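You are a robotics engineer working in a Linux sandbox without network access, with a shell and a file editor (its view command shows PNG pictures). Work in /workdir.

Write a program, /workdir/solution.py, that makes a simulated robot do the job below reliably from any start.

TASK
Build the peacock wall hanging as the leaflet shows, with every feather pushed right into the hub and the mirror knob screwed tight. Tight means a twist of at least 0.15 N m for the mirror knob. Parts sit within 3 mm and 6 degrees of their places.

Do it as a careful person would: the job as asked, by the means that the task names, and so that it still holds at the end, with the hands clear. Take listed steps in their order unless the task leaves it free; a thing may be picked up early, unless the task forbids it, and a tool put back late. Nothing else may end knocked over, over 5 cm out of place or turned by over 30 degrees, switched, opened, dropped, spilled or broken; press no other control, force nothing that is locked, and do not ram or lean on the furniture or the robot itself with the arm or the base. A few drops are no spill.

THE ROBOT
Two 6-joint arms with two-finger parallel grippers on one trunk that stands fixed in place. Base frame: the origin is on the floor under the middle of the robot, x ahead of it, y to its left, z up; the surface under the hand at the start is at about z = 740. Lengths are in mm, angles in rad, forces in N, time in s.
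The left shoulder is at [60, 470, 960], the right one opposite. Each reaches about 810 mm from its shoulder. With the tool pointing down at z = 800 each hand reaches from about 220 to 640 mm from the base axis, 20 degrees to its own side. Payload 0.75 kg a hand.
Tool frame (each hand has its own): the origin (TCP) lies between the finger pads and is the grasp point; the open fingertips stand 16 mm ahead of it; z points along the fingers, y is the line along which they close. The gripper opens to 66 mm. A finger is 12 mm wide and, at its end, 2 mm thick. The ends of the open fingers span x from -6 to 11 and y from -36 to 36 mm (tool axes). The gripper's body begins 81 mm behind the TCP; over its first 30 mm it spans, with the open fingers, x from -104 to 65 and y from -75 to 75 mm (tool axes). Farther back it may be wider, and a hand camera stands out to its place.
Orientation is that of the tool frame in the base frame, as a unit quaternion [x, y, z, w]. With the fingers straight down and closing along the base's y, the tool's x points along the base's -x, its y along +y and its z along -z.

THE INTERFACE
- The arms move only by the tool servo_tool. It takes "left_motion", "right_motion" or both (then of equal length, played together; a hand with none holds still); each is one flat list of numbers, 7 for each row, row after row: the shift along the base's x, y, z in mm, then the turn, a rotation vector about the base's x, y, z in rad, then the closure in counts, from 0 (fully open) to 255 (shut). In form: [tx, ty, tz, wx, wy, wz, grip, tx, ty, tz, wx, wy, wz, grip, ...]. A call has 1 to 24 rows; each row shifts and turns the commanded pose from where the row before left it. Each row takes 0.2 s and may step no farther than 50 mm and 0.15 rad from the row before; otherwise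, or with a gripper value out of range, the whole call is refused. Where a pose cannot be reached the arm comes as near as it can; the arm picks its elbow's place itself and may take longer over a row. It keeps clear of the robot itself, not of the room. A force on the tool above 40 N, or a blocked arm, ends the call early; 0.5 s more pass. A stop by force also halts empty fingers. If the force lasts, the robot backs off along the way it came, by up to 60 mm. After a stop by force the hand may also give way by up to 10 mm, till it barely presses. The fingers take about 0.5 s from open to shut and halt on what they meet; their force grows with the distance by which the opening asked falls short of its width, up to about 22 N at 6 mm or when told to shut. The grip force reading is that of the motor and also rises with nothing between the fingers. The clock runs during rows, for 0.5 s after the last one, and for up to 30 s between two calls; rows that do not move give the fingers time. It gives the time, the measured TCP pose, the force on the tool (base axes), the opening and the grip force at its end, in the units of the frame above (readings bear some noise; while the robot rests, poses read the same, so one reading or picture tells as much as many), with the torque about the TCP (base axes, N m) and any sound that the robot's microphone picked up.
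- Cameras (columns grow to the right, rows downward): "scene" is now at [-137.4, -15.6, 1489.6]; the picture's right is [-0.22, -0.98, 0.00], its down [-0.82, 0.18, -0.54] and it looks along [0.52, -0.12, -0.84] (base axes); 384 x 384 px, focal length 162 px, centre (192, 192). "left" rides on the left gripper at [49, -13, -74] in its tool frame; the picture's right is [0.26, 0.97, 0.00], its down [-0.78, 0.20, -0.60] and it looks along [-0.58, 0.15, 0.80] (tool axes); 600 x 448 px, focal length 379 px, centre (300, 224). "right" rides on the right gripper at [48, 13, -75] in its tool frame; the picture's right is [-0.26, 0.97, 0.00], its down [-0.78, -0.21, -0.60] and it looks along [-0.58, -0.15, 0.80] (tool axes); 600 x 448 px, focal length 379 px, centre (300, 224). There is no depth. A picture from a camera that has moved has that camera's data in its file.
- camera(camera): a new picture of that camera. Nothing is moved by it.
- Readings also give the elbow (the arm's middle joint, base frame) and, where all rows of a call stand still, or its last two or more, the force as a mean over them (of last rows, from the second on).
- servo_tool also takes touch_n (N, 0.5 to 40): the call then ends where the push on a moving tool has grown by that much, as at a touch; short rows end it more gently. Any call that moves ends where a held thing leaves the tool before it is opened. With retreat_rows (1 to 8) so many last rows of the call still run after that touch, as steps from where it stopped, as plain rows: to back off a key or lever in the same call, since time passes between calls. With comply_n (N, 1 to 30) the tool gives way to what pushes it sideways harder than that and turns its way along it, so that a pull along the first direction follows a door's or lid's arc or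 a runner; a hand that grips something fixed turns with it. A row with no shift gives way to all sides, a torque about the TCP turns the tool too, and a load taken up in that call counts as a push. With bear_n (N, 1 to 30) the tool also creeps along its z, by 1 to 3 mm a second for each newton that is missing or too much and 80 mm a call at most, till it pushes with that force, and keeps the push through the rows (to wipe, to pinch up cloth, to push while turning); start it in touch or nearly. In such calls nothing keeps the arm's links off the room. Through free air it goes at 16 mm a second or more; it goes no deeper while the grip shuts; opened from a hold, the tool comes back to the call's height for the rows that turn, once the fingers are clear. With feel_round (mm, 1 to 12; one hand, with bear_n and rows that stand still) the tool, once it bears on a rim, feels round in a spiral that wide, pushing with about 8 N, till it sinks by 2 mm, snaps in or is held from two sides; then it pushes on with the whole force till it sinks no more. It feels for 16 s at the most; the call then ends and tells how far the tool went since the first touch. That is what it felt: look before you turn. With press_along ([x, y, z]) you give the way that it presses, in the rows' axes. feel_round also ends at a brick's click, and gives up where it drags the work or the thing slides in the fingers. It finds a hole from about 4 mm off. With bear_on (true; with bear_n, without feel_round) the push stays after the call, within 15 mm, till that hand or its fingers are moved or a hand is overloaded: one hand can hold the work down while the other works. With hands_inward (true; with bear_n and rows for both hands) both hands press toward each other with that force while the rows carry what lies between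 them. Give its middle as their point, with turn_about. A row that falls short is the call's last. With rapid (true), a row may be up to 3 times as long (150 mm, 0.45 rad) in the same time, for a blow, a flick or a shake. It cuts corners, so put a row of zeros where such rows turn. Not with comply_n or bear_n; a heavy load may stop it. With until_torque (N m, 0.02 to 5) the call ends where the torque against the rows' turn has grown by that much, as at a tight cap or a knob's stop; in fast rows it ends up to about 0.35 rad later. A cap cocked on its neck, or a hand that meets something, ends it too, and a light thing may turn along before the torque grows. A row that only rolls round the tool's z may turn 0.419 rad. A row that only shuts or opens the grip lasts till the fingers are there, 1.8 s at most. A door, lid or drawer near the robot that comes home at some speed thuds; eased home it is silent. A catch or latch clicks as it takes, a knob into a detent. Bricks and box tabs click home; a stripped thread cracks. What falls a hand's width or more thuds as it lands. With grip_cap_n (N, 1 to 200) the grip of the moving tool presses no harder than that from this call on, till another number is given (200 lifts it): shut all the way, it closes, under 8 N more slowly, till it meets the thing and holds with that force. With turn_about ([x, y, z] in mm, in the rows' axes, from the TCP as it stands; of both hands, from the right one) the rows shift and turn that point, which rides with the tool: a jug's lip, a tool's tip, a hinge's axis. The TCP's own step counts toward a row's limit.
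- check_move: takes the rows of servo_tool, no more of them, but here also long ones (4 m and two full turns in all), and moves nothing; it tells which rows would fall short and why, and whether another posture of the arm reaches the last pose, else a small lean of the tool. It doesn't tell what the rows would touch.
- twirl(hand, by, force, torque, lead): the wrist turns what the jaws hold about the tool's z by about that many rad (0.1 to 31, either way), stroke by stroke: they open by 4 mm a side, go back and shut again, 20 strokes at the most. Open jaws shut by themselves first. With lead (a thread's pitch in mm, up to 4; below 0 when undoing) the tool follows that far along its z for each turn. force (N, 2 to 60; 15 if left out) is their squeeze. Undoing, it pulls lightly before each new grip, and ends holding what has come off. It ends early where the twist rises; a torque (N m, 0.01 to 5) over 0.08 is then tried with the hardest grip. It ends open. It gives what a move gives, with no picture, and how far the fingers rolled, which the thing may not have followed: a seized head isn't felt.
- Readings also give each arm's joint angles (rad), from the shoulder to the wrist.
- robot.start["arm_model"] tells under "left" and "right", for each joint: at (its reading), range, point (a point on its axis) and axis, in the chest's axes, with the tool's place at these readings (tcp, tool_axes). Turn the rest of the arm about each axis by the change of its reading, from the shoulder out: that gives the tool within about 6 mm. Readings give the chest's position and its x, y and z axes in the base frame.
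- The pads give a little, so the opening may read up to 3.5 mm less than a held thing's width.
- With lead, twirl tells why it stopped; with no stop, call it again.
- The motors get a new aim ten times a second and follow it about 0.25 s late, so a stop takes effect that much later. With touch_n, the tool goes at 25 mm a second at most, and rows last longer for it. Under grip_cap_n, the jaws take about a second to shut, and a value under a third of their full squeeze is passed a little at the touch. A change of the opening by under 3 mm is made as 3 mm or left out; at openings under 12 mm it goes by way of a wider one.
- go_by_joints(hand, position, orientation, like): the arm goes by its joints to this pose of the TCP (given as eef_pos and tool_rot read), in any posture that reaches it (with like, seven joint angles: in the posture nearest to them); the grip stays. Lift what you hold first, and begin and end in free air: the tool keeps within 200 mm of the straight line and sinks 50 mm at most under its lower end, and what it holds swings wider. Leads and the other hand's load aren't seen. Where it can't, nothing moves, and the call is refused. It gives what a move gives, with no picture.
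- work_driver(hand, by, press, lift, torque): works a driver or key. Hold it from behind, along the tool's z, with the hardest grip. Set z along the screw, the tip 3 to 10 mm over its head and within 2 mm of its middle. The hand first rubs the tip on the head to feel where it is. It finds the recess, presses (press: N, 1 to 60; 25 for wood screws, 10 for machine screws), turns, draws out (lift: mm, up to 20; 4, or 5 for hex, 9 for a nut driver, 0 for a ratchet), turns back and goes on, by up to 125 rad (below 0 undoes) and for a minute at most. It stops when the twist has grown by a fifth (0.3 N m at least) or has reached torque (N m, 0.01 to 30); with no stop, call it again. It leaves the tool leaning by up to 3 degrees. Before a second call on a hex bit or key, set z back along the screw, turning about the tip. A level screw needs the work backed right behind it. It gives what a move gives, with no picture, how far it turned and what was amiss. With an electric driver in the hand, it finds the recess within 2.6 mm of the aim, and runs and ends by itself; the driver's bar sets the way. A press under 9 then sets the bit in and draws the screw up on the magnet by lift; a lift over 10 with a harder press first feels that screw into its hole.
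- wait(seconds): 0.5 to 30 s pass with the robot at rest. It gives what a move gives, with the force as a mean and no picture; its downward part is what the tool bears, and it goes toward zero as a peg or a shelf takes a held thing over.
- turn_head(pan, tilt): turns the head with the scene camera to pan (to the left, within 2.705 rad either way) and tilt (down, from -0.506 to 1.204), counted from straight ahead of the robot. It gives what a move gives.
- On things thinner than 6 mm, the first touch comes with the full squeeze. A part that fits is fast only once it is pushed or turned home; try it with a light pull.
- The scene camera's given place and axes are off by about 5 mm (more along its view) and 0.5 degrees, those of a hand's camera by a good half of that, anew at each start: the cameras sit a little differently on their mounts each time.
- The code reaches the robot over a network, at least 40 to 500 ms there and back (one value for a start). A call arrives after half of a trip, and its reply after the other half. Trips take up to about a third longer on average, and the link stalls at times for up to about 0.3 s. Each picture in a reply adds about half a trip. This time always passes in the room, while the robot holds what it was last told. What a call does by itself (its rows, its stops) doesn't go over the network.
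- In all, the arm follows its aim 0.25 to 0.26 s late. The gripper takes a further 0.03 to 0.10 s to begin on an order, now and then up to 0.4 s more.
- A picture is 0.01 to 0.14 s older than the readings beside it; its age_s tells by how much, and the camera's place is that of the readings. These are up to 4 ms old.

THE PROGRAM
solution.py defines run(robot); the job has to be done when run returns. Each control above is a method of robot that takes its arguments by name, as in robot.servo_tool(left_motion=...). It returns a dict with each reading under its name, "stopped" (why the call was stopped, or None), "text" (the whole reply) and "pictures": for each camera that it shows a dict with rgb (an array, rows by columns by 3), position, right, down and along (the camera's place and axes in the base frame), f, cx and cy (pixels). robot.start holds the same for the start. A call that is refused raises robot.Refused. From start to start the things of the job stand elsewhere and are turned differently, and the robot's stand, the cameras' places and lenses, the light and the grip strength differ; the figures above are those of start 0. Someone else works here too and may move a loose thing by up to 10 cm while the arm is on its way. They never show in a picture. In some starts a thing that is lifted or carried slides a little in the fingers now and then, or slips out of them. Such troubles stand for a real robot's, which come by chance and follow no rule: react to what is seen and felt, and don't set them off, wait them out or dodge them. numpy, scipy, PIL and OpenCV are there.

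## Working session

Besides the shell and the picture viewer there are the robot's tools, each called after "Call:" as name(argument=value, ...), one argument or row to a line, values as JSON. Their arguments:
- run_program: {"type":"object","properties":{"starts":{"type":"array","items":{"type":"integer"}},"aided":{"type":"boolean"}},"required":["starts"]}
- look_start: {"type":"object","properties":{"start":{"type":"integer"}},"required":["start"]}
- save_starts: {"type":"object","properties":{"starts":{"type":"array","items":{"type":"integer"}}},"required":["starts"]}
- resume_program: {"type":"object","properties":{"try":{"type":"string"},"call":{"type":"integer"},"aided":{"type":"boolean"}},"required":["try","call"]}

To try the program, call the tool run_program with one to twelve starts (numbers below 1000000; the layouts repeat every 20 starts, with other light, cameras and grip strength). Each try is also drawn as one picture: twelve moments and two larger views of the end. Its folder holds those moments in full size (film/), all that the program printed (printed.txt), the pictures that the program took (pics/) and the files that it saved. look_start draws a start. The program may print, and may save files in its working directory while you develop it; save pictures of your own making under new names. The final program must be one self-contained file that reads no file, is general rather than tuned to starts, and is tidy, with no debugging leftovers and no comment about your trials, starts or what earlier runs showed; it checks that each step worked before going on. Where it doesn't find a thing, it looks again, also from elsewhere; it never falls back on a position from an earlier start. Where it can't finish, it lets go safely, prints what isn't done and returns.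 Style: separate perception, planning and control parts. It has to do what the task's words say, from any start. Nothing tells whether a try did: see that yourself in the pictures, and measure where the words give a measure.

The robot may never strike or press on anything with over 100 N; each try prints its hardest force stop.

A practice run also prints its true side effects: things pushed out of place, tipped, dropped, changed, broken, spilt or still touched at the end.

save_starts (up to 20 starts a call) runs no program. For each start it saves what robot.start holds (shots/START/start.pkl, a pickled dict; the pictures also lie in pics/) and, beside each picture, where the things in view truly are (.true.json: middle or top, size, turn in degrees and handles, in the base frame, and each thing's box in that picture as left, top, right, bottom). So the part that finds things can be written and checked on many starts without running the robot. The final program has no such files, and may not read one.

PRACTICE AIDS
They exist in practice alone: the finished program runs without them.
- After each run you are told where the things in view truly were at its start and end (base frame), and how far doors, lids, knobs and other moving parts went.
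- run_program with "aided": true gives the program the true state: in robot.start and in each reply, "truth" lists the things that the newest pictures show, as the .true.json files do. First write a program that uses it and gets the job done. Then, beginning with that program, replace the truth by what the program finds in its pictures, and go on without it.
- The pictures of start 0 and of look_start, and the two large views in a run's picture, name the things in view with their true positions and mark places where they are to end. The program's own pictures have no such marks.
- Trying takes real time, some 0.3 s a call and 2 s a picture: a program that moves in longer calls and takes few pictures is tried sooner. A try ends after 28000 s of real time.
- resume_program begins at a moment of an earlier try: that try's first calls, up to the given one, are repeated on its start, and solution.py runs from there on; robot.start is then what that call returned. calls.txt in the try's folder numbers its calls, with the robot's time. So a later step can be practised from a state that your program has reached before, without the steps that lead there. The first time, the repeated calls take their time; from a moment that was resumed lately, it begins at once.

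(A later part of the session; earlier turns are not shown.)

Call:
run_program(
  starts=[14000,14003,14006,14007,14009,14010,14012,14013,14015,14016,14018,14019],
)

```text
start 14000: the program ran to its end; ended at 1236 s after 706 calls; force stops 0; side effects: none; picture: runs/078_start14000/film.png
truly, at the start (base frame, mm): peacock board middle [408.0, -76.0, 766.0], turned 9.0 degrees; long feather middle [252.0, 247.0, 750.0], turned -91.0 degrees; short feather middle [286.0, -266.0, 750.0], turned 167.0 degrees; long feather middle [310.0, 247.0, 750.0], turned -91.0 degrees; short feather middle [300.0, -322.0, 750.0], turned 0.0 degrees; long feather middle [368.0, 246.0, 750.0], turned -91.0 degrees; short feather middle [300.0, -378.0, 750.0], turned 0.0 degrees; long feather middle [426.0, 246.0, 750.0], turned -91.0 degrees; short feather middle [300.0, -434.0, 750.0], turned 0.0 degrees; long feather middle [645.0, 282.0, 745.0], turned -51.0 degrees; peacock wing middle [411.0, -301.0, 750.0], turned -90.0 degrees; peacock wing middle [499.0, -303.0, 750.0], turned -90.0 degrees; peacock body middle [477.0, -417.0, 750.0], turned -90.0 degrees; mirror knob middle [374.0, -416.0, 752.0], turned -90.0 degrees; long feather tray middle [368.0, 246.0, 746.0], turned -91.0 degrees; peacock piece tray middle [400.0, -350.0, 746.0], turned -90.0 degrees
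truly, at the end (base frame, mm): peacock board middle [360.0, -73.0, 766.0], turned 7.0 degrees; long feather middle [304.0, -59.0, 755.0], turned 136.0 degrees; long feather middle [281.0, -113.0, 755.0], turned 178.0 degrees; short feather middle [337.0, -61.0, 755.0], turned 116.0 degrees; long feather middle [356.0, -33.0, 755.0], turned 96.0 degrees; short feather middle [306.0, -92.0, 755.0], turned 157.0 degrees; long feather middle [412.0, -46.0, 755.0], turned 58.0 degrees; long feather middle [448.0, -93.0, 755.0], turned 17.0 degrees; peacock wing middle [337.0, -139.0, 770.0], turned 7.0 degrees; peacock wing middle [399.0, -131.0, 770.0], turned 7.0 degrees; peacock body middle [365.0, -103.0, 780.0], turned 7.0 degrees; mirror knob middle [367.0, -130.0, 792.0], turned -111.0 degrees; peacock piece tray middle [400.0, -350.0, 746.0], turned -90.0 degrees; long feather tray middle [368.0, 246.0, 746.0], turned -91.0 degrees
Setback: the long feather is not where it was
Setback: stopped in row 5 (left hand): the held thing left the tool; the commanded pose is now the measured one
Setback: the long feather does not show in the fingers
The peacock is built, and its knob is tight.

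start 14003: the program ran to its end; ended at 1604 s after 772 calls; force stops 0; side effects: none; picture: runs/078_start14003/film.png
truly, at the start (base frame, mm): peacock board middle [481.0, 7.0, 766.0], turned 5.0 degrees; long feather middle [369.0, 315.0, 750.0], turned -82.0 degrees; short feather middle [400.0, -266.0, 750.0], turned 0.0 degrees; long feather middle [427.0, 322.0, 750.0], turned -82.0 degrees; short feather middle [400.0, -322.0, 750.0], turned 0.0 degrees; long feather middle [484.0, 330.0, 750.0], turned -82.0 degrees; short feather middle [400.0, -378.0, 750.0], turned 0.0 degrees; long feather middle [542.0, 338.0, 750.0], turned -82.0 degrees; short feather middle [400.0, -434.0, 750.0], turned 0.0 degrees; long feather middle [599.0, 346.0, 750.0], turned -82.0 degrees; peacock wing middle [487.0, -268.0, 750.0], turned -176.0 degrees; peacock wing middle [599.0, -303.0, 750.0], turned -90.0 degrees; peacock body middle [577.0, -417.0, 750.0], turned -90.0 degrees; mirror knob middle [474.0, -416.0, 752.0], turned -90.0 degrees; peacock piece tray middle [500.0, -350.0, 746.0], turned -90.0 degrees; long feather tray middle [484.0, 330.0, 746.0], turned -82.0 degrees
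truly, at the end (base frame, mm): peacock board middle [377.0, 57.0, 766.0], turned -4.0 degrees; long feather middle [433.0, 74.0, 755.0], turned 47.0 degrees; short feather middle [431.0, 41.0, 755.0], turned 27.0 degrees; long feather middle [380.0, 97.0, 755.0], turned 86.0 degrees; short feather middle [357.0, 74.0, 755.0], turned 105.0 degrees; long feather middle [325.0, 81.0, 755.0], turned 125.0 degrees; short feather middle [321.0, 47.0, 755.0], turned 147.0 degrees; long feather middle [291.0, 33.0, 755.0], turned 166.0 degrees; short feather middle [400.0, 70.0, 755.0], turned 67.0 degrees; long feather middle [458.0, 22.0, 755.0], turned 7.0 degrees; peacock wing middle [342.0, -3.0, 770.0], turned -4.0 degrees; peacock wing middle [404.0, -7.0, 770.0], turned -4.0 degrees; peacock body middle [377.0, 26.0, 780.0], turned -4.0 degrees; mirror knob middle [374.0, 0.0, 792.0], turned -101.0 degrees; long feather tray middle [484.0, 330.0, 746.0], turned -82.0 degrees; peacock piece tray middle [500.0, -350.0, 746.0], turned -90.0 degrees
The peacock is built, and its knob is tight.

start 14006: the program ran to its end; ended at 1430 s after 781 calls; force stops 0; side effects: none; picture: runs/078_start14006/film.png
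truly, at the start (base frame, mm): peacock board middle [502.0, 119.0, 766.0], turned -164.0 degrees; long feather middle [365.0, 491.0, 750.0], turned -98.0 degrees; short feather middle [403.0, -134.0, 750.0], turned -2.0 degrees; long feather middle [422.0, 483.0, 750.0], turned -98.0 degrees; short feather middle [400.0, -190.0, 750.0], turned -2.0 degrees; long feather middle [479.0, 475.0, 750.0], turned -98.0 degrees; short feather middle [398.0, -246.0, 750.0], turned -2.0 degrees; long feather middle [537.0, 467.0, 750.0], turned -98.0 degrees; short feather middle [396.0, -302.0, 750.0], turned -2.0 degrees; long feather middle [707.0, 431.0, 745.0], turned 45.0 degrees; peacock wing middle [489.0, -127.0, 750.0], turned -64.0 degrees; peacock wing middle [573.0, -210.0, 750.0], turned 80.0 degrees; peacock body middle [573.0, -292.0, 750.0], turned -92.0 degrees; mirror knob middle [471.0, -287.0, 752.0], turned -92.0 degrees; peacock piece tray middle [499.0, -222.0, 746.0], turned -92.0 degrees; long feather tray middle [479.0, 475.0, 746.0], turned -98.0 degrees
truly, at the end (base frame, mm): peacock board middle [417.0, 22.0, 766.0], turned -166.0 degrees; long feather middle [328.0, 30.0, 755.0], turned -156.0 degrees; short feather middle [400.0, 1.0, 755.0], turned -95.0 degrees; long feather middle [426.0, -17.0, 755.0], turned -76.0 degrees; short feather middle [468.0, 48.0, 755.0], turned -16.0 degrees; long feather middle [491.0, 72.0, 755.0], turned 4.0 degrees; short feather middle [359.0, 20.0, 755.0], turned -135.0 degrees; long feather middle [368.0, -11.0, 755.0], turned -117.0 degrees; short feather middle [442.0, 12.0, 755.0], turned -56.0 degrees; long feather middle [474.0, 15.0, 755.0], turned -37.0 degrees; peacock wing middle [432.0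, 89.0, 770.0], turned -166.0 degrees; peacock wing middle [372.0, 74.0, 770.0], turned -166.0 degrees; peacock body middle [408.0, 51.0, 780.0], turned -166.0 degrees; mirror knob middle [403.0, 77.0, 792.0], turned -101.0 degrees; long feather tray middle [479.0, 475.0, 746.0], turned -98.0 degrees; peacock piece tray middle [499.0, -222.0, 746.0], turned -92.0 degrees
Setback: the seat is out of reach with this grasp
The peacock is built, and its knob is tight.

start 14007: the program ran to its end; ended at 1370 s after 778 calls; force stops 0; side effects: none; picture: runs/078_start14007/film.png
truly, at the start (base frame, mm): peacock board middle [492.0, -14.0, 766.0], turned 173.0 degrees; long feather middle [370.0, 341.0, 750.0], turned -96.0 degrees; short feather middle [411.0, -282.0, 750.0], turned -3.0 degrees; long feather middle [428.0, 336.0, 750.0], turned -96.0 degrees; short feather middle [408.0, -338.0, 750.0], turned -3.0 degrees; long feather middle [486.0, 330.0, 750.0], turned -96.0 degrees; short feather middle [405.0, -394.0, 750.0], turned -3.0 degrees; long feather middle [543.0, 324.0, 750.0], turned -96.0 degrees; short feather middle [402.0, -450.0, 750.0], turned -3.0 degrees; long feather middle [719.0, 305.0, 745.0], turned -126.0 degrees; peacock wing middle [494.0, -283.0, 750.0], turned 159.0 degrees; peacock wing middle [588.0, -279.0, 750.0], turned -116.0 degrees; peacock body middle [579.0, -443.0, 750.0], turned -93.0 degrees; mirror knob middle [477.0, -436.0, 752.0], turned -93.0 degrees; long feather tray middle [486.0, 330.0, 746.0], turned -96.0 degrees; peacock piece tray middle [507.0, -371.0, 746.0], turned -93.0 degrees
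truly, at the end (base frame, mm): peacock board middle [386.0, -60.0, 766.0], turned 178.0 degrees; long feather middle [439.0, -83.0, 755.0], turned -52.0 degrees; long feather middle [331.0, -79.0, 755.0], turned -131.0 degrees; short feather middle [331.0, -46.0, 755.0], turned -151.0 degrees; long feather middle [303.0, -29.0, 755.0], turned -171.0 degrees; long feather middle [383.0, -101.0, 755.0], turned -93.0 degrees; peacock wing middle [419.0, 0.0, 770.0], turned 178.0 degrees; peacock wing middle [356.0, 2.0, 770.0], turned 178.0 degrees; peacock body middle [386.0, -30.0, 780.0], turned 178.0 degrees; mirror knob middle [388.0, -3.0, 792.0], turned -112.0 degrees; peacock piece tray middle [509.0, -376.0, 746.0], turned -92.0 degrees; long feather tray middle [486.0, 330.0, 746.0], turned -96.0 degrees
Setback: the fingers missed the right wing
The peacock is built, and its knob is tight.

start 14009: the program ran to its end; ended at 1200 s after 728 calls; force stops 0; side effects: none; picture: runs/078_start14009/film.png
truly, at the start (base frame, mm): peacock board middle [397.0, -26.0, 766.0], turned 168.0 degrees; long feather middle [276.0, 405.0, 750.0], turned -98.0 degrees; short feather middle [291.0, -228.0, 750.0], turned 169.0 degrees; long feather middle [334.0, 398.0, 750.0], turned -98.0 degrees; short feather middle [282.0, -275.0, 750.0], turned 0.0 degrees; long feather middle [391.0, 390.0, 750.0], turned -98.0 degrees; short feather middle [283.0, -331.0, 750.0], turned 0.0 degrees; long feather middle [449.0, 382.0, 750.0], turned -98.0 degrees; short feather middle [283.0, -387.0, 750.0], turned 0.0 degrees; long feather middle [633.0, 363.0, 745.0], turned -101.0 degrees; peacock wing middle [408.0, -301.0, 750.0], turned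 90.0 degrees; peacock wing middle [473.0, -227.0, 750.0], turned 83.0 degrees; peacock body middle [459.0, -369.0, 750.0], turned -90.0 degrees; mirror knob middle [357.0, -368.0, 752.0], turned -90.0 degrees; peacock piece tray middle [382.0, -302.0, 746.0], turned -90.0 degrees; long feather tray middle [391.0, 390.0, 746.0], turned -98.0 degrees
truly, at the end (base frame, mm): peacock board middle [361.0, 34.0, 766.0], turned 172.0 degrees; long feather middle [411.0, 6.0, 755.0], turned -58.0 degrees; short feather middle [337.0, 22.0, 755.0], turned -117.0 degrees; long feather middle [282.0, 75.0, 755.0], turned -176.0 degrees; short feather middle [417.0, 39.0, 755.0], turned -38.0 degrees; long feather middle [355.0, -6.0, 755.0], turned -99.0 degrees; short feather middle [380.0, 16.0, 755.0], turned -78.0 degrees; long feather middle [304.0, 21.0, 755.0], turned -138.0 degrees; short feather middle [307.0, 54.0, 755.0], turned -156.0 degrees; long feather middle [447.0, 52.0, 755.0], turned -19.0 degrees; peacock wing middle [400.0, 91.0, 770.0], turned 172.0 degrees; peacock wing middle [339.0, 100.0, 770.0], turned 172.0 degrees; peacock body middle [364.0, 64.0, 780.0], turned 171.0 degrees; mirror knob middle [369.0, 90.0, 792.0], turned -82.0 degrees; long feather tray middle [391.0, 390.0, 746.0], turned -98.0 degrees; peacock piece tray middle [382.0, -302.0, 746.0], turned -90.0 degrees
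Setback: the fingers did not get round the long feather
The peacock is built, and its knob is tight.

start 14010: the program ran to its end; ended at 1300 s after 788 calls; force stops 0; side effects: none; picture: runs/078_start14010/film.png
truly, at the start (base frame, mm): peacock board middle [421.0, -4.0, 766.0], turned 162.0 degrees; long feather middle [299.0, 315.0, 750.0], turned -87.0 degrees; short feather middle [329.0, -242.0, 750.0], turned 167.0 degrees; long feather middle [357.0, 318.0, 750.0], turned -87.0 degrees; short feather middle [341.0, -320.0, 750.0], turned -3.0 degrees; long feather middle [415.0, 321.0, 750.0], turned -87.0 degrees; short feather middle [338.0, -375.0, 750.0], turned -3.0 degrees; long feather middle [472.0, 324.0, 750.0], turned -87.0 degrees; short feather middle [336.0, -431.0, 750.0], turned -3.0 degrees; long feather middle [671.0, 310.0, 745.0], turned -130.0 degrees; peacock wing middle [434.0, -290.0, 750.0], turned -73.0 degrees; peacock wing middle [527.0, -267.0, 750.0], turned 23.0 degrees; peacock body middle [513.0, -422.0, 750.0], turned -93.0 degrees; mirror knob middle [411.0, -417.0, 752.0], turned -93.0 degrees; long feather tray middle [415.0, 321.0, 746.0], turned -87.0 degrees; peacock piece tray middle [439.0, -352.0, 746.0], turned -93.0 degrees
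truly, at the end (base frame, mm): peacock board middle [355.0, 27.0, 766.0], turned 174.0 degrees; long feather middle [275.0, 64.0, 755.0], turned -175.0 degrees; short feather middle [411.0, 34.0, 755.0], turned -36.0 degrees; long feather middle [441.0, 49.0, 755.0], turned -16.0 degrees; short feather middle [332.0, 14.0, 755.0], turned -116.0 degrees; long feather middle [350.0, -13.0, 755.0], turned -96.0 degrees; short feather middle [374.0, 9.0, 755.0], turned -78.0 degrees; long feather middle [298.0, 12.0, 755.0], turned -136.0 degrees; short feather middle [301.0, 45.0, 755.0], turned -155.0 degrees; long feather middle [406.0, 1.0, 755.0], turned -57.0 degrees; peacock wing middle [392.0, 86.0, 770.0], turned 174.0 degrees; peacock wing middle [330.0, 91.0, 770.0], turned 175.0 degrees; peacock body middle [356.0, 57.0, 780.0], turned 175.0 degrees; mirror knob middle [360.0, 83.0, 792.0], turned -93.0 degrees; peacock piece tray middle [439.0, -352.0, 746.0], turned -93.0 degrees; long feather tray middle [415.0, 321.0, 746.0], turned -87.0 degrees
Setback: the left wing does not go in
The peacock is built, and its knob is tight.

start 14012: the program ran to its end; ended at 1392 s after 828 calls; force stops 0; side effects: none; picture: runs/078_start14012/film.png
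truly, at the start (base frame, mm): peacock board middle [510.0, -46.0, 766.0], turned -169.0 degrees; long feather middle [364.0, 259.0, 750.0], turned -86.0 degrees; short feather middle [410.0, -251.0, 750.0], turned 164.0 degrees; long feather middle [422.0, 263.0, 750.0], turned -86.0 degrees; short feather middle [395.0, -316.0, 750.0], turned 158.0 degrees; long feather middle [480.0, 267.0, 750.0], turned -86.0 degrees; short feather middle [405.0, -385.0, 750.0], turned -5.0 degrees; long feather middle [537.0, 271.0, 750.0], turned -86.0 degrees; short feather middle [401.0, -440.0, 750.0], turned -5.0 degrees; long feather middle [736.0, 340.0, 745.0], turned -136.0 degrees; peacock wing middle [477.0, -317.0, 750.0], turned -4.0 degrees; peacock wing middle [602.0, -361.0, 750.0], turned -171.0 degrees; peacock body middle [578.0, -439.0, 750.0], turned -95.0 degrees; mirror knob middle [476.0, -429.0, 752.0], turned -95.0 degrees; peacock piece tray middle [508.0, -366.0, 746.0], turned -95.0 degrees; long feather tray middle [480.0, 267.0, 746.0], turned -86.0 degrees
truly, at the end (base frame, mm): peacock board middle [390.0, -78.0, 766.0], turned -162.0 degrees; long feather middle [460.0, -25.0, 755.0], turned 6.0 degrees; short feather middle [334.0, -84.0, 755.0], turned -130.0 degrees; long feather middle [302.0, -76.0, 755.0], turned -151.0 degrees; long feather middle [345.0, -115.0, 755.0], turned -111.0 degrees; long feather middle [448.0, -82.0, 755.0], turned -33.0 degrees; long feather middle [403.0, -117.0, 755.0], turned -71.0 degrees; peacock wing middle [401.0, -10.0, 770.0], turned -162.0 degrees; peacock wing middle [341.0, -29.0, 770.0], turned -162.0 degrees; peacock body middle [380.0, -50.0, 780.0], turned -162.0 degrees; mirror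 knob middle [372.0, -24.0, 792.0], turned -114.0 degrees; peacock piece tray middle [507.0, -366.0, 746.0], turned -95.0 degrees; long feather tray middle [480.0, 267.0, 746.0], turned -86.0 degrees
The peacock is built, and its knob is tight.

start 14013: the program ran to its end; ended at 1320 s after 682 calls; force stops 0; side effects: none; picture: runs/078_start14013/film.png
truly, at the start (base frame, mm): peacock board middle [379.0, -107.0, 766.0], turned -166.0 degrees; long feather middle [259.0, 271.0, 750.0], turned -98.0 degrees; long feather middle [317.0, 264.0, 750.0], turned -98.0 degrees; long feather middle [374.0, 256.0, 750.0], turned -98.0 degrees; long feather middle [432.0, 248.0, 750.0], turned -98.0 degrees; long feather middle [489.0, 241.0, 750.0], turned -98.0 degrees; peacock wing middle [407.0, -320.0, 750.0], turned 2.0 degrees; peacock wing middle [480.0, -405.0, 750.0], turned -74.0 degrees; peacock body middle [472.0, -472.0, 750.0], turned -88.0 degrees; mirror knob middle [369.0, -475.0, 752.0], turned -88.0 degrees; peacock piece tray middle [393.0, -408.0, 746.0], turned -88.0 degrees; long feather tray middle [374.0, 256.0, 746.0], turned -98.0 degrees
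truly, at the end (base frame, mm): peacock board middle [385.0, -70.0, 766.0], turned -165.0 degrees; long feather middle [337.0, -104.0, 755.0], turned -115.0 degrees; short feather middle [328.0, -72.0, 755.0], turned -134.0 degrees; long feather middle [295.0, -63.0, 755.0], turned -156.0 degrees; long feather middle [458.0, -19.0, 755.0], turned 5.0 degrees; long feather middle [396.0, -109.0, 755.0], turned -74.0 degrees; long feather middle [443.0, -76.0, 755.0], turned -35.0 degrees; peacock wing middle [399.0, -2.0, 770.0], turned -165.0 degrees; peacock wing middle [339.0, -19.0, 770.0], turned -165.0 degrees; peacock body middle [376.0, -41.0, 780.0], turned -165.0 degrees; mirror knob middle [370.0, -15.0, 792.0], turned -94.0 degrees; peacock piece tray middle [393.0, -408.0, 746.0], turned -88.0 degrees; long feather tray middle [374.0, 256.0, 746.0], turned -98.0 degrees
Setback: the long feather is not where it was
The peacock is built, and its knob is tight.

start 14015: the program ran to its end; ended at 1386 s after 804 calls; force stops 0; side effects: none; picture: runs/078_start14015/film.png
truly, at the start (base frame, mm): peacock board middle [456.0, 67.0, 766.0], turned -90.0 degrees; long feather middle [346.0, 400.0, 750.0], turned -91.0 degrees; short feather middle [381.0, -195.0, 750.0], turned 29.0 degrees; long feather middle [404.0, 399.0, 750.0], turned -91.0 degrees; short feather middle [397.0, -244.0, 750.0], turned 2.0 degrees; long feather middle [462.0, 397.0, 750.0], turned -91.0 degrees; short feather middle [399.0, -300.0, 750.0], turned 2.0 degrees; long feather middle [520.0, 396.0, 750.0], turned -91.0 degrees; short feather middle [400.0, -356.0, 750.0], turned 2.0 degrees; long feather middle [687.0, 409.0, 745.0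], turned -85.0 degrees; peacock wing middle [478.0, -218.0, 750.0], turned 29.0 degrees; peacock wing middle [562.0, -178.0, 750.0], turned 70.0 degrees; peacock body middle [576.0, -335.0, 750.0], turned -88.0 degrees; peacock piece tray middle [498.0, -270.0, 746.0], turned -88.0 degrees; long feather tray middle [462.0, 397.0, 746.0], turned -91.0 degrees
truly, at the end (base frame, mm): peacock board middle [362.0, 32.0, 766.0], turned -90.0 degrees; long feather middle [382.0, 88.0, 755.0], turned 41.0 degrees; short feather middle [349.0, 88.0, 755.0], turned 60.0 degrees; long feather middle [381.0, -23.0, 755.0], turned -41.0 degrees; short feather middle [348.0, -23.0, 755.0], turned -61.0 degrees; long feather middle [402.0, 32.0, 755.0], turned 0.0 degrees; short feather middle [376.0, 10.0, 755.0], turned -23.0 degrees; long feather middle [333.0, 116.0, 755.0], turned 79.0 degrees; short feather middle [377.0, 55.0, 755.0], turned 21.0 degrees; long feather middle [332.0, -51.0, 755.0], turned -79.0 degrees; peacock wing middle [300.0, 64.0, 770.0], turned -90.0 degrees; peacock wing middle [300.0, 2.0, 770.0], turned -90.0 degrees; peacock body middle [331.0, 32.0, 780.0], turned -91.0 degrees; mirror knob middle [305.0, 33.0, 792.0], turned -88.0 degrees; long feather tray middle [462.0, 397.0, 746.0], turned -91.0 degrees; peacock piece tray middle [498.0, -270.0, 746.0], turned -88.0 degrees
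Setback: the short feather is not where it was
Setback: stopped in row 4 (right hand): the held thing left the tool; the commanded pose is now the measured one
The peacock is built, and its knob is tight.

start 14016: the program ran to its end; ended at 896 s after 516 calls; force stops 0; side effects: none; picture: runs/078_start14016/film.png
truly, at the start (base frame, mm): peacock board middle [504.0, 96.0, 766.0], turned 170.0 degrees; long feather middle [379.0, 388.0, 750.0], turned -90.0 degrees; short feather middle [395.0, -176.0, 750.0], turned 3.0 degrees; long feather middle [437.0, 388.0, 750.0], turned -90.0 degrees; short feather middle [398.0, -231.0, 750.0], turned 3.0 degrees; long feather middle [495.0, 387.0, 750.0], turned -90.0 degrees; short feather middle [401.0, -287.0, 750.0], turned 3.0 degrees; long feather middle [553.0, 387.0, 750.0], turned -90.0 degrees; short feather middle [405.0, -343.0, 750.0], turned 3.0 degrees; long feather middle [704.0, 461.0, 745.0], turned -130.0 degrees; peacock wing middle [513.0, -243.0, 750.0], turned 122.0 degrees; peacock wing middle [596.0, -201.0, 750.0], turned -87.0 degrees; peacock body middle [580.0, -316.0, 750.0], turned -87.0 degrees; long feather tray middle [495.0, 387.0, 746.0], turned -90.0 degrees; peacock piece tray middle [500.0, -254.0, 746.0], turned -87.0 degrees
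truly, at the end (base frame, mm): peacock board middle [373.0, 6.0, 766.0], turned 175.0 degrees; long feather middle [292.0, 41.0, 755.0], turned -173.0 degrees; short feather middle [350.0, -9.0, 755.0], turned -114.0 degrees; long feather middle [369.0, -35.0, 755.0], turned -96.0 degrees; short feather middle [319.0, 22.0, 755.0], turned -152.0 degrees; long feather middle [426.0, -21.0, 755.0], turned -56.0 degrees; short feather middle [429.0, 14.0, 755.0], turned -34.0 degrees; long feather middle [316.0, -12.0, 755.0], turned -134.0 degrees; short feather middle [394.0, -12.0, 755.0], turned -75.0 degrees; long feather middle [459.0, 29.0, 755.0], turned -15.0 degrees; peacock wing middle [409.0, 65.0, 770.0], turned 176.0 degrees; peacock wing middle [596.0, -201.0, 750.0], turned -87.0 degrees; peacock body middle [580.0, -316.0, 750.0], turned -87.0 degrees; long feather tray middle [495.0, 387.0, 746.0], turned -90.0 degrees; peacock piece tray middle [500.0, -254.0, 746.0], turned -87.0 degrees; peacock leaflet middle [836.0, 56.0, 873.0], turned -102.0 degrees
Setback: the long feather is not where it was
Setback: stopped in row 3 (left hand): the held thing left the tool; the commanded pose is now the measured one
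Setback: the seat is out of reach with this grasp
Setback: there is no way to a pose
Setback: there is no way to a pose
Setback: there is no way to a pose
Setback: there is no way to a pose
Setback: there is no way to a pose
Setback: there is no way to a pose
Setback: there is no way to a pose
Giving up: the same step has failed again and again
Setback: there is no way to a pose
Not done: the wings, the body, the mirror knob, tightening the knob.

start 14018: the program ran to its end; ended at 1236 s after 707 calls; force stops 0; side effects: none; picture: runs/078_start14018/film.png
truly, at the start (base frame, mm): peacock board middle [472.0, -3.0, 766.0], turned -94.0 degrees; long feather middle [371.0, 335.0, 750.0], turned -87.0 degrees; short feather middle [396.0, -218.0, 750.0], turned -1.0 degrees; long feather middle [429.0, 338.0, 750.0], turned -87.0 degrees; short feather middle [395.0, -274.0, 750.0], turned -1.0 degrees; long feather middle [487.0, 340.0, 750.0], turned -87.0 degrees; short feather middle [394.0, -330.0, 750.0], turned -1.0 degrees; long feather middle [545.0, 343.0, 750.0], turned -87.0 degrees; short feather middle [393.0, -386.0, 750.0], turned -1.0 degrees; long feather middle [698.0, 411.0, 745.0], turned -101.0 degrees; peacock wing middle [503.0, -218.0, 750.0], turned -14.0 degrees; peacock wing middle [594.0, -258.0, 750.0], turned -91.0 degrees; peacock body middle [570.0, -372.0, 750.0], turned -91.0 degrees; peacock piece tray middle [494.0, -303.0, 746.0], turned -91.0 degrees
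truly, at the end (base frame, mm): peacock board middle [366.0, 41.0, 766.0], turned -93.0 degrees; long feather middle [384.0, -14.0, 755.0], turned -43.0 degrees; short feather middle [381.0, 19.0, 755.0], turned -21.0 degrees; long feather middle [341.0, 126.0, 755.0], turned 77.0 degrees; short feather middle [383.0, 62.0, 755.0], turned 17.0 degrees; long feather middle [406.0, 39.0, 755.0], turned -3.0 degrees; short feather middle [357.0, 97.0, 755.0], turned 56.0 degrees; long feather middle [389.0, 94.0, 755.0], turned 37.0 degrees; short feather middle [351.0, -13.0, 755.0], turned -61.0 degrees; long feather middle [333.0, -41.0, 755.0], turned -82.0 degrees; peacock wing middle [306.0, 75.0, 770.0], turned -93.0 degrees; peacock wing middle [303.0, 13.0, 770.0], turned -93.0 degrees; peacock body middle [336.0, 41.0, 780.0], turned -93.0 degrees; mirror knob middle [309.0, 44.0, 792.0], turned -93.0 degrees; long feather tray middle [487.0, 340.0, 746.0], turned -87.0 degrees; peacock piece tray middle [494.0, -303.0, 746.0], turned -91.0 degrees
Setback: the long feather is not where it was
The peacock is built, and its knob is tight.

start 14019: the program ran to its end; ended at 1449 s after 869 calls; force stops 0; side effects: none; picture: runs/078_start14019/film.png
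truly, at the start (base frame, mm): peacock board middle [496.0, -16.0, 766.0], turned -6.0 degrees; long feather middle [368.0, 312.0, 750.0], turned -87.0 degrees; short feather middle [381.0, -281.0, 750.0], turned 3.0 degrees; long feather middle [425.0, 315.0, 750.0], turned -87.0 degrees; short feather middle [383.0, -340.0, 750.0], turned 162.0 degrees; long feather middle [483.0, 318.0, 750.0], turned -87.0 degrees; short feather middle [387.0, -393.0, 750.0], turned 3.0 degrees; long feather middle [541.0, 322.0, 750.0], turned -87.0 degrees; short feather middle [391.0, -449.0, 750.0], turned 3.0 degrees; long feather middle [742.0, 288.0, 745.0], turned 136.0 degrees; peacock wing middle [494.0, -309.0, 750.0], turned -87.0 degrees; peacock wing middle [584.0, -255.0, 750.0], turned -162.0 degrees; peacock body middle [566.0, -422.0, 750.0], turned -87.0 degrees; peacock piece tray middle [485.0, -359.0, 746.0], turned -87.0 degrees; long feather tray middle [483.0, 318.0, 746.0], turned -87.0 degrees
truly, at the end (base frame, mm): peacock board middle [393.0, -28.0, 766.0], turned -7.0 degrees; long feather middle [398.0, 12.0, 755.0], turned 84.0 degrees; short feather middle [373.0, -9.0, 755.0], turned 104.0 degrees; long feather middle [449.0, -12.0, 755.0], turned 46.0 degrees; short feather middle [417.0, -15.0, 755.0], turned 64.0 degrees; long feather middle [307.0, -48.0, 755.0], turned 164.0 degrees; short feather middle [447.0, -45.0, 755.0], turned 26.0 degrees; long feather middle [341.0, -1.0, 755.0], turned 123.0 degrees; short feather middle [336.0, -34.0, 755.0], turned 144.0 degrees; long feather middle [473.0, -65.0, 755.0], turned 5.0 degrees; peacock wing middle [355.0, -85.0, 770.0], turned -7.0 degrees; peacock wing middle [417.0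, -92.0, 770.0], turned -6.0 degrees; peacock body middle [391.0, -58.0, 780.0], turned -7.0 degrees; mirror knob middle [387.0, -84.0, 792.0], turned -84.0 degrees; peacock piece tray middle [486.0, -359.0, 746.0], turned -87.0 degrees; long feather tray middle [483.0, 318.0, 746.0], turned -87.0 degrees
Setback: the short feather is not where it was
The peacock is built, and its knob is tight.
```

```bash
cd /workdir && ls runs | tail -15 && ls runs/078_start14016 && tail -30 runs/078_start14016/calls.txt && cat runs/078_start14016/printed.txt | tail -30 && cmp solution.py /tmp/final_078.py
```

```text
077_start12010
077_start13007
077_start13056
078_start14000
078_start14003
078_start14006
078_start14007
078_start14009
078_start14010
078_start14012
078_start14013
078_start14015
078_start14016
078_start14018
078_start14019
calls.txt
film
film.png
pics
printed.txt
solution.py
487 856.4 s servo_tool
488 858.1 s servo_tool
489 859.9 s servo_tool
490 861.7 s servo_tool
491 863.5 s servo_tool
492 865.2 s servo_tool
493 867.0 s servo_tool
494 868.8 s servo_tool
495 870.5 s servo_tool
496 870.6 s camera
497 872.3 s servo_tool
498 872.3 s camera
499 874.2 s servo_tool
500 874.2 s camera
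501 876.2 s servo_tool
502 877.8 s servo_tool
503 879.6 s servo_tool
504 881.4 s servo_tool
505 883.1 s servo_tool
506 884.9 s servo_tool
507 886.6 s servo_tool
508 886.7 s camera
509 889.4 s servo_tool
510 889.4 s camera
511 892.0 s servo_tool
512 892.1 s camera
513 893.1 s servo_tool
514 894.5 s servo_tool
515 896.0 s servo_tool
516 896.1 s camera
Setback: the long feather is not where it was
Setback: stopped in row 3 (left hand): the held thing left the tool; the commanded pose is now the measured one
Setback: the seat is out of reach with this grasp
Setback: there is no way to a pose
Setback: there is no way to a pose
Setback: there is no way to a pose
Setback: there is no way to a pose
Setback: there is no way to a pose
Setback: there is no way to a pose
Setback: there is no way to a pose
Giving up: the same step has failed again and again
Setback: there is no way to a pose
Not done: the wings, the body, the mirror knob, tightening the knob.
```

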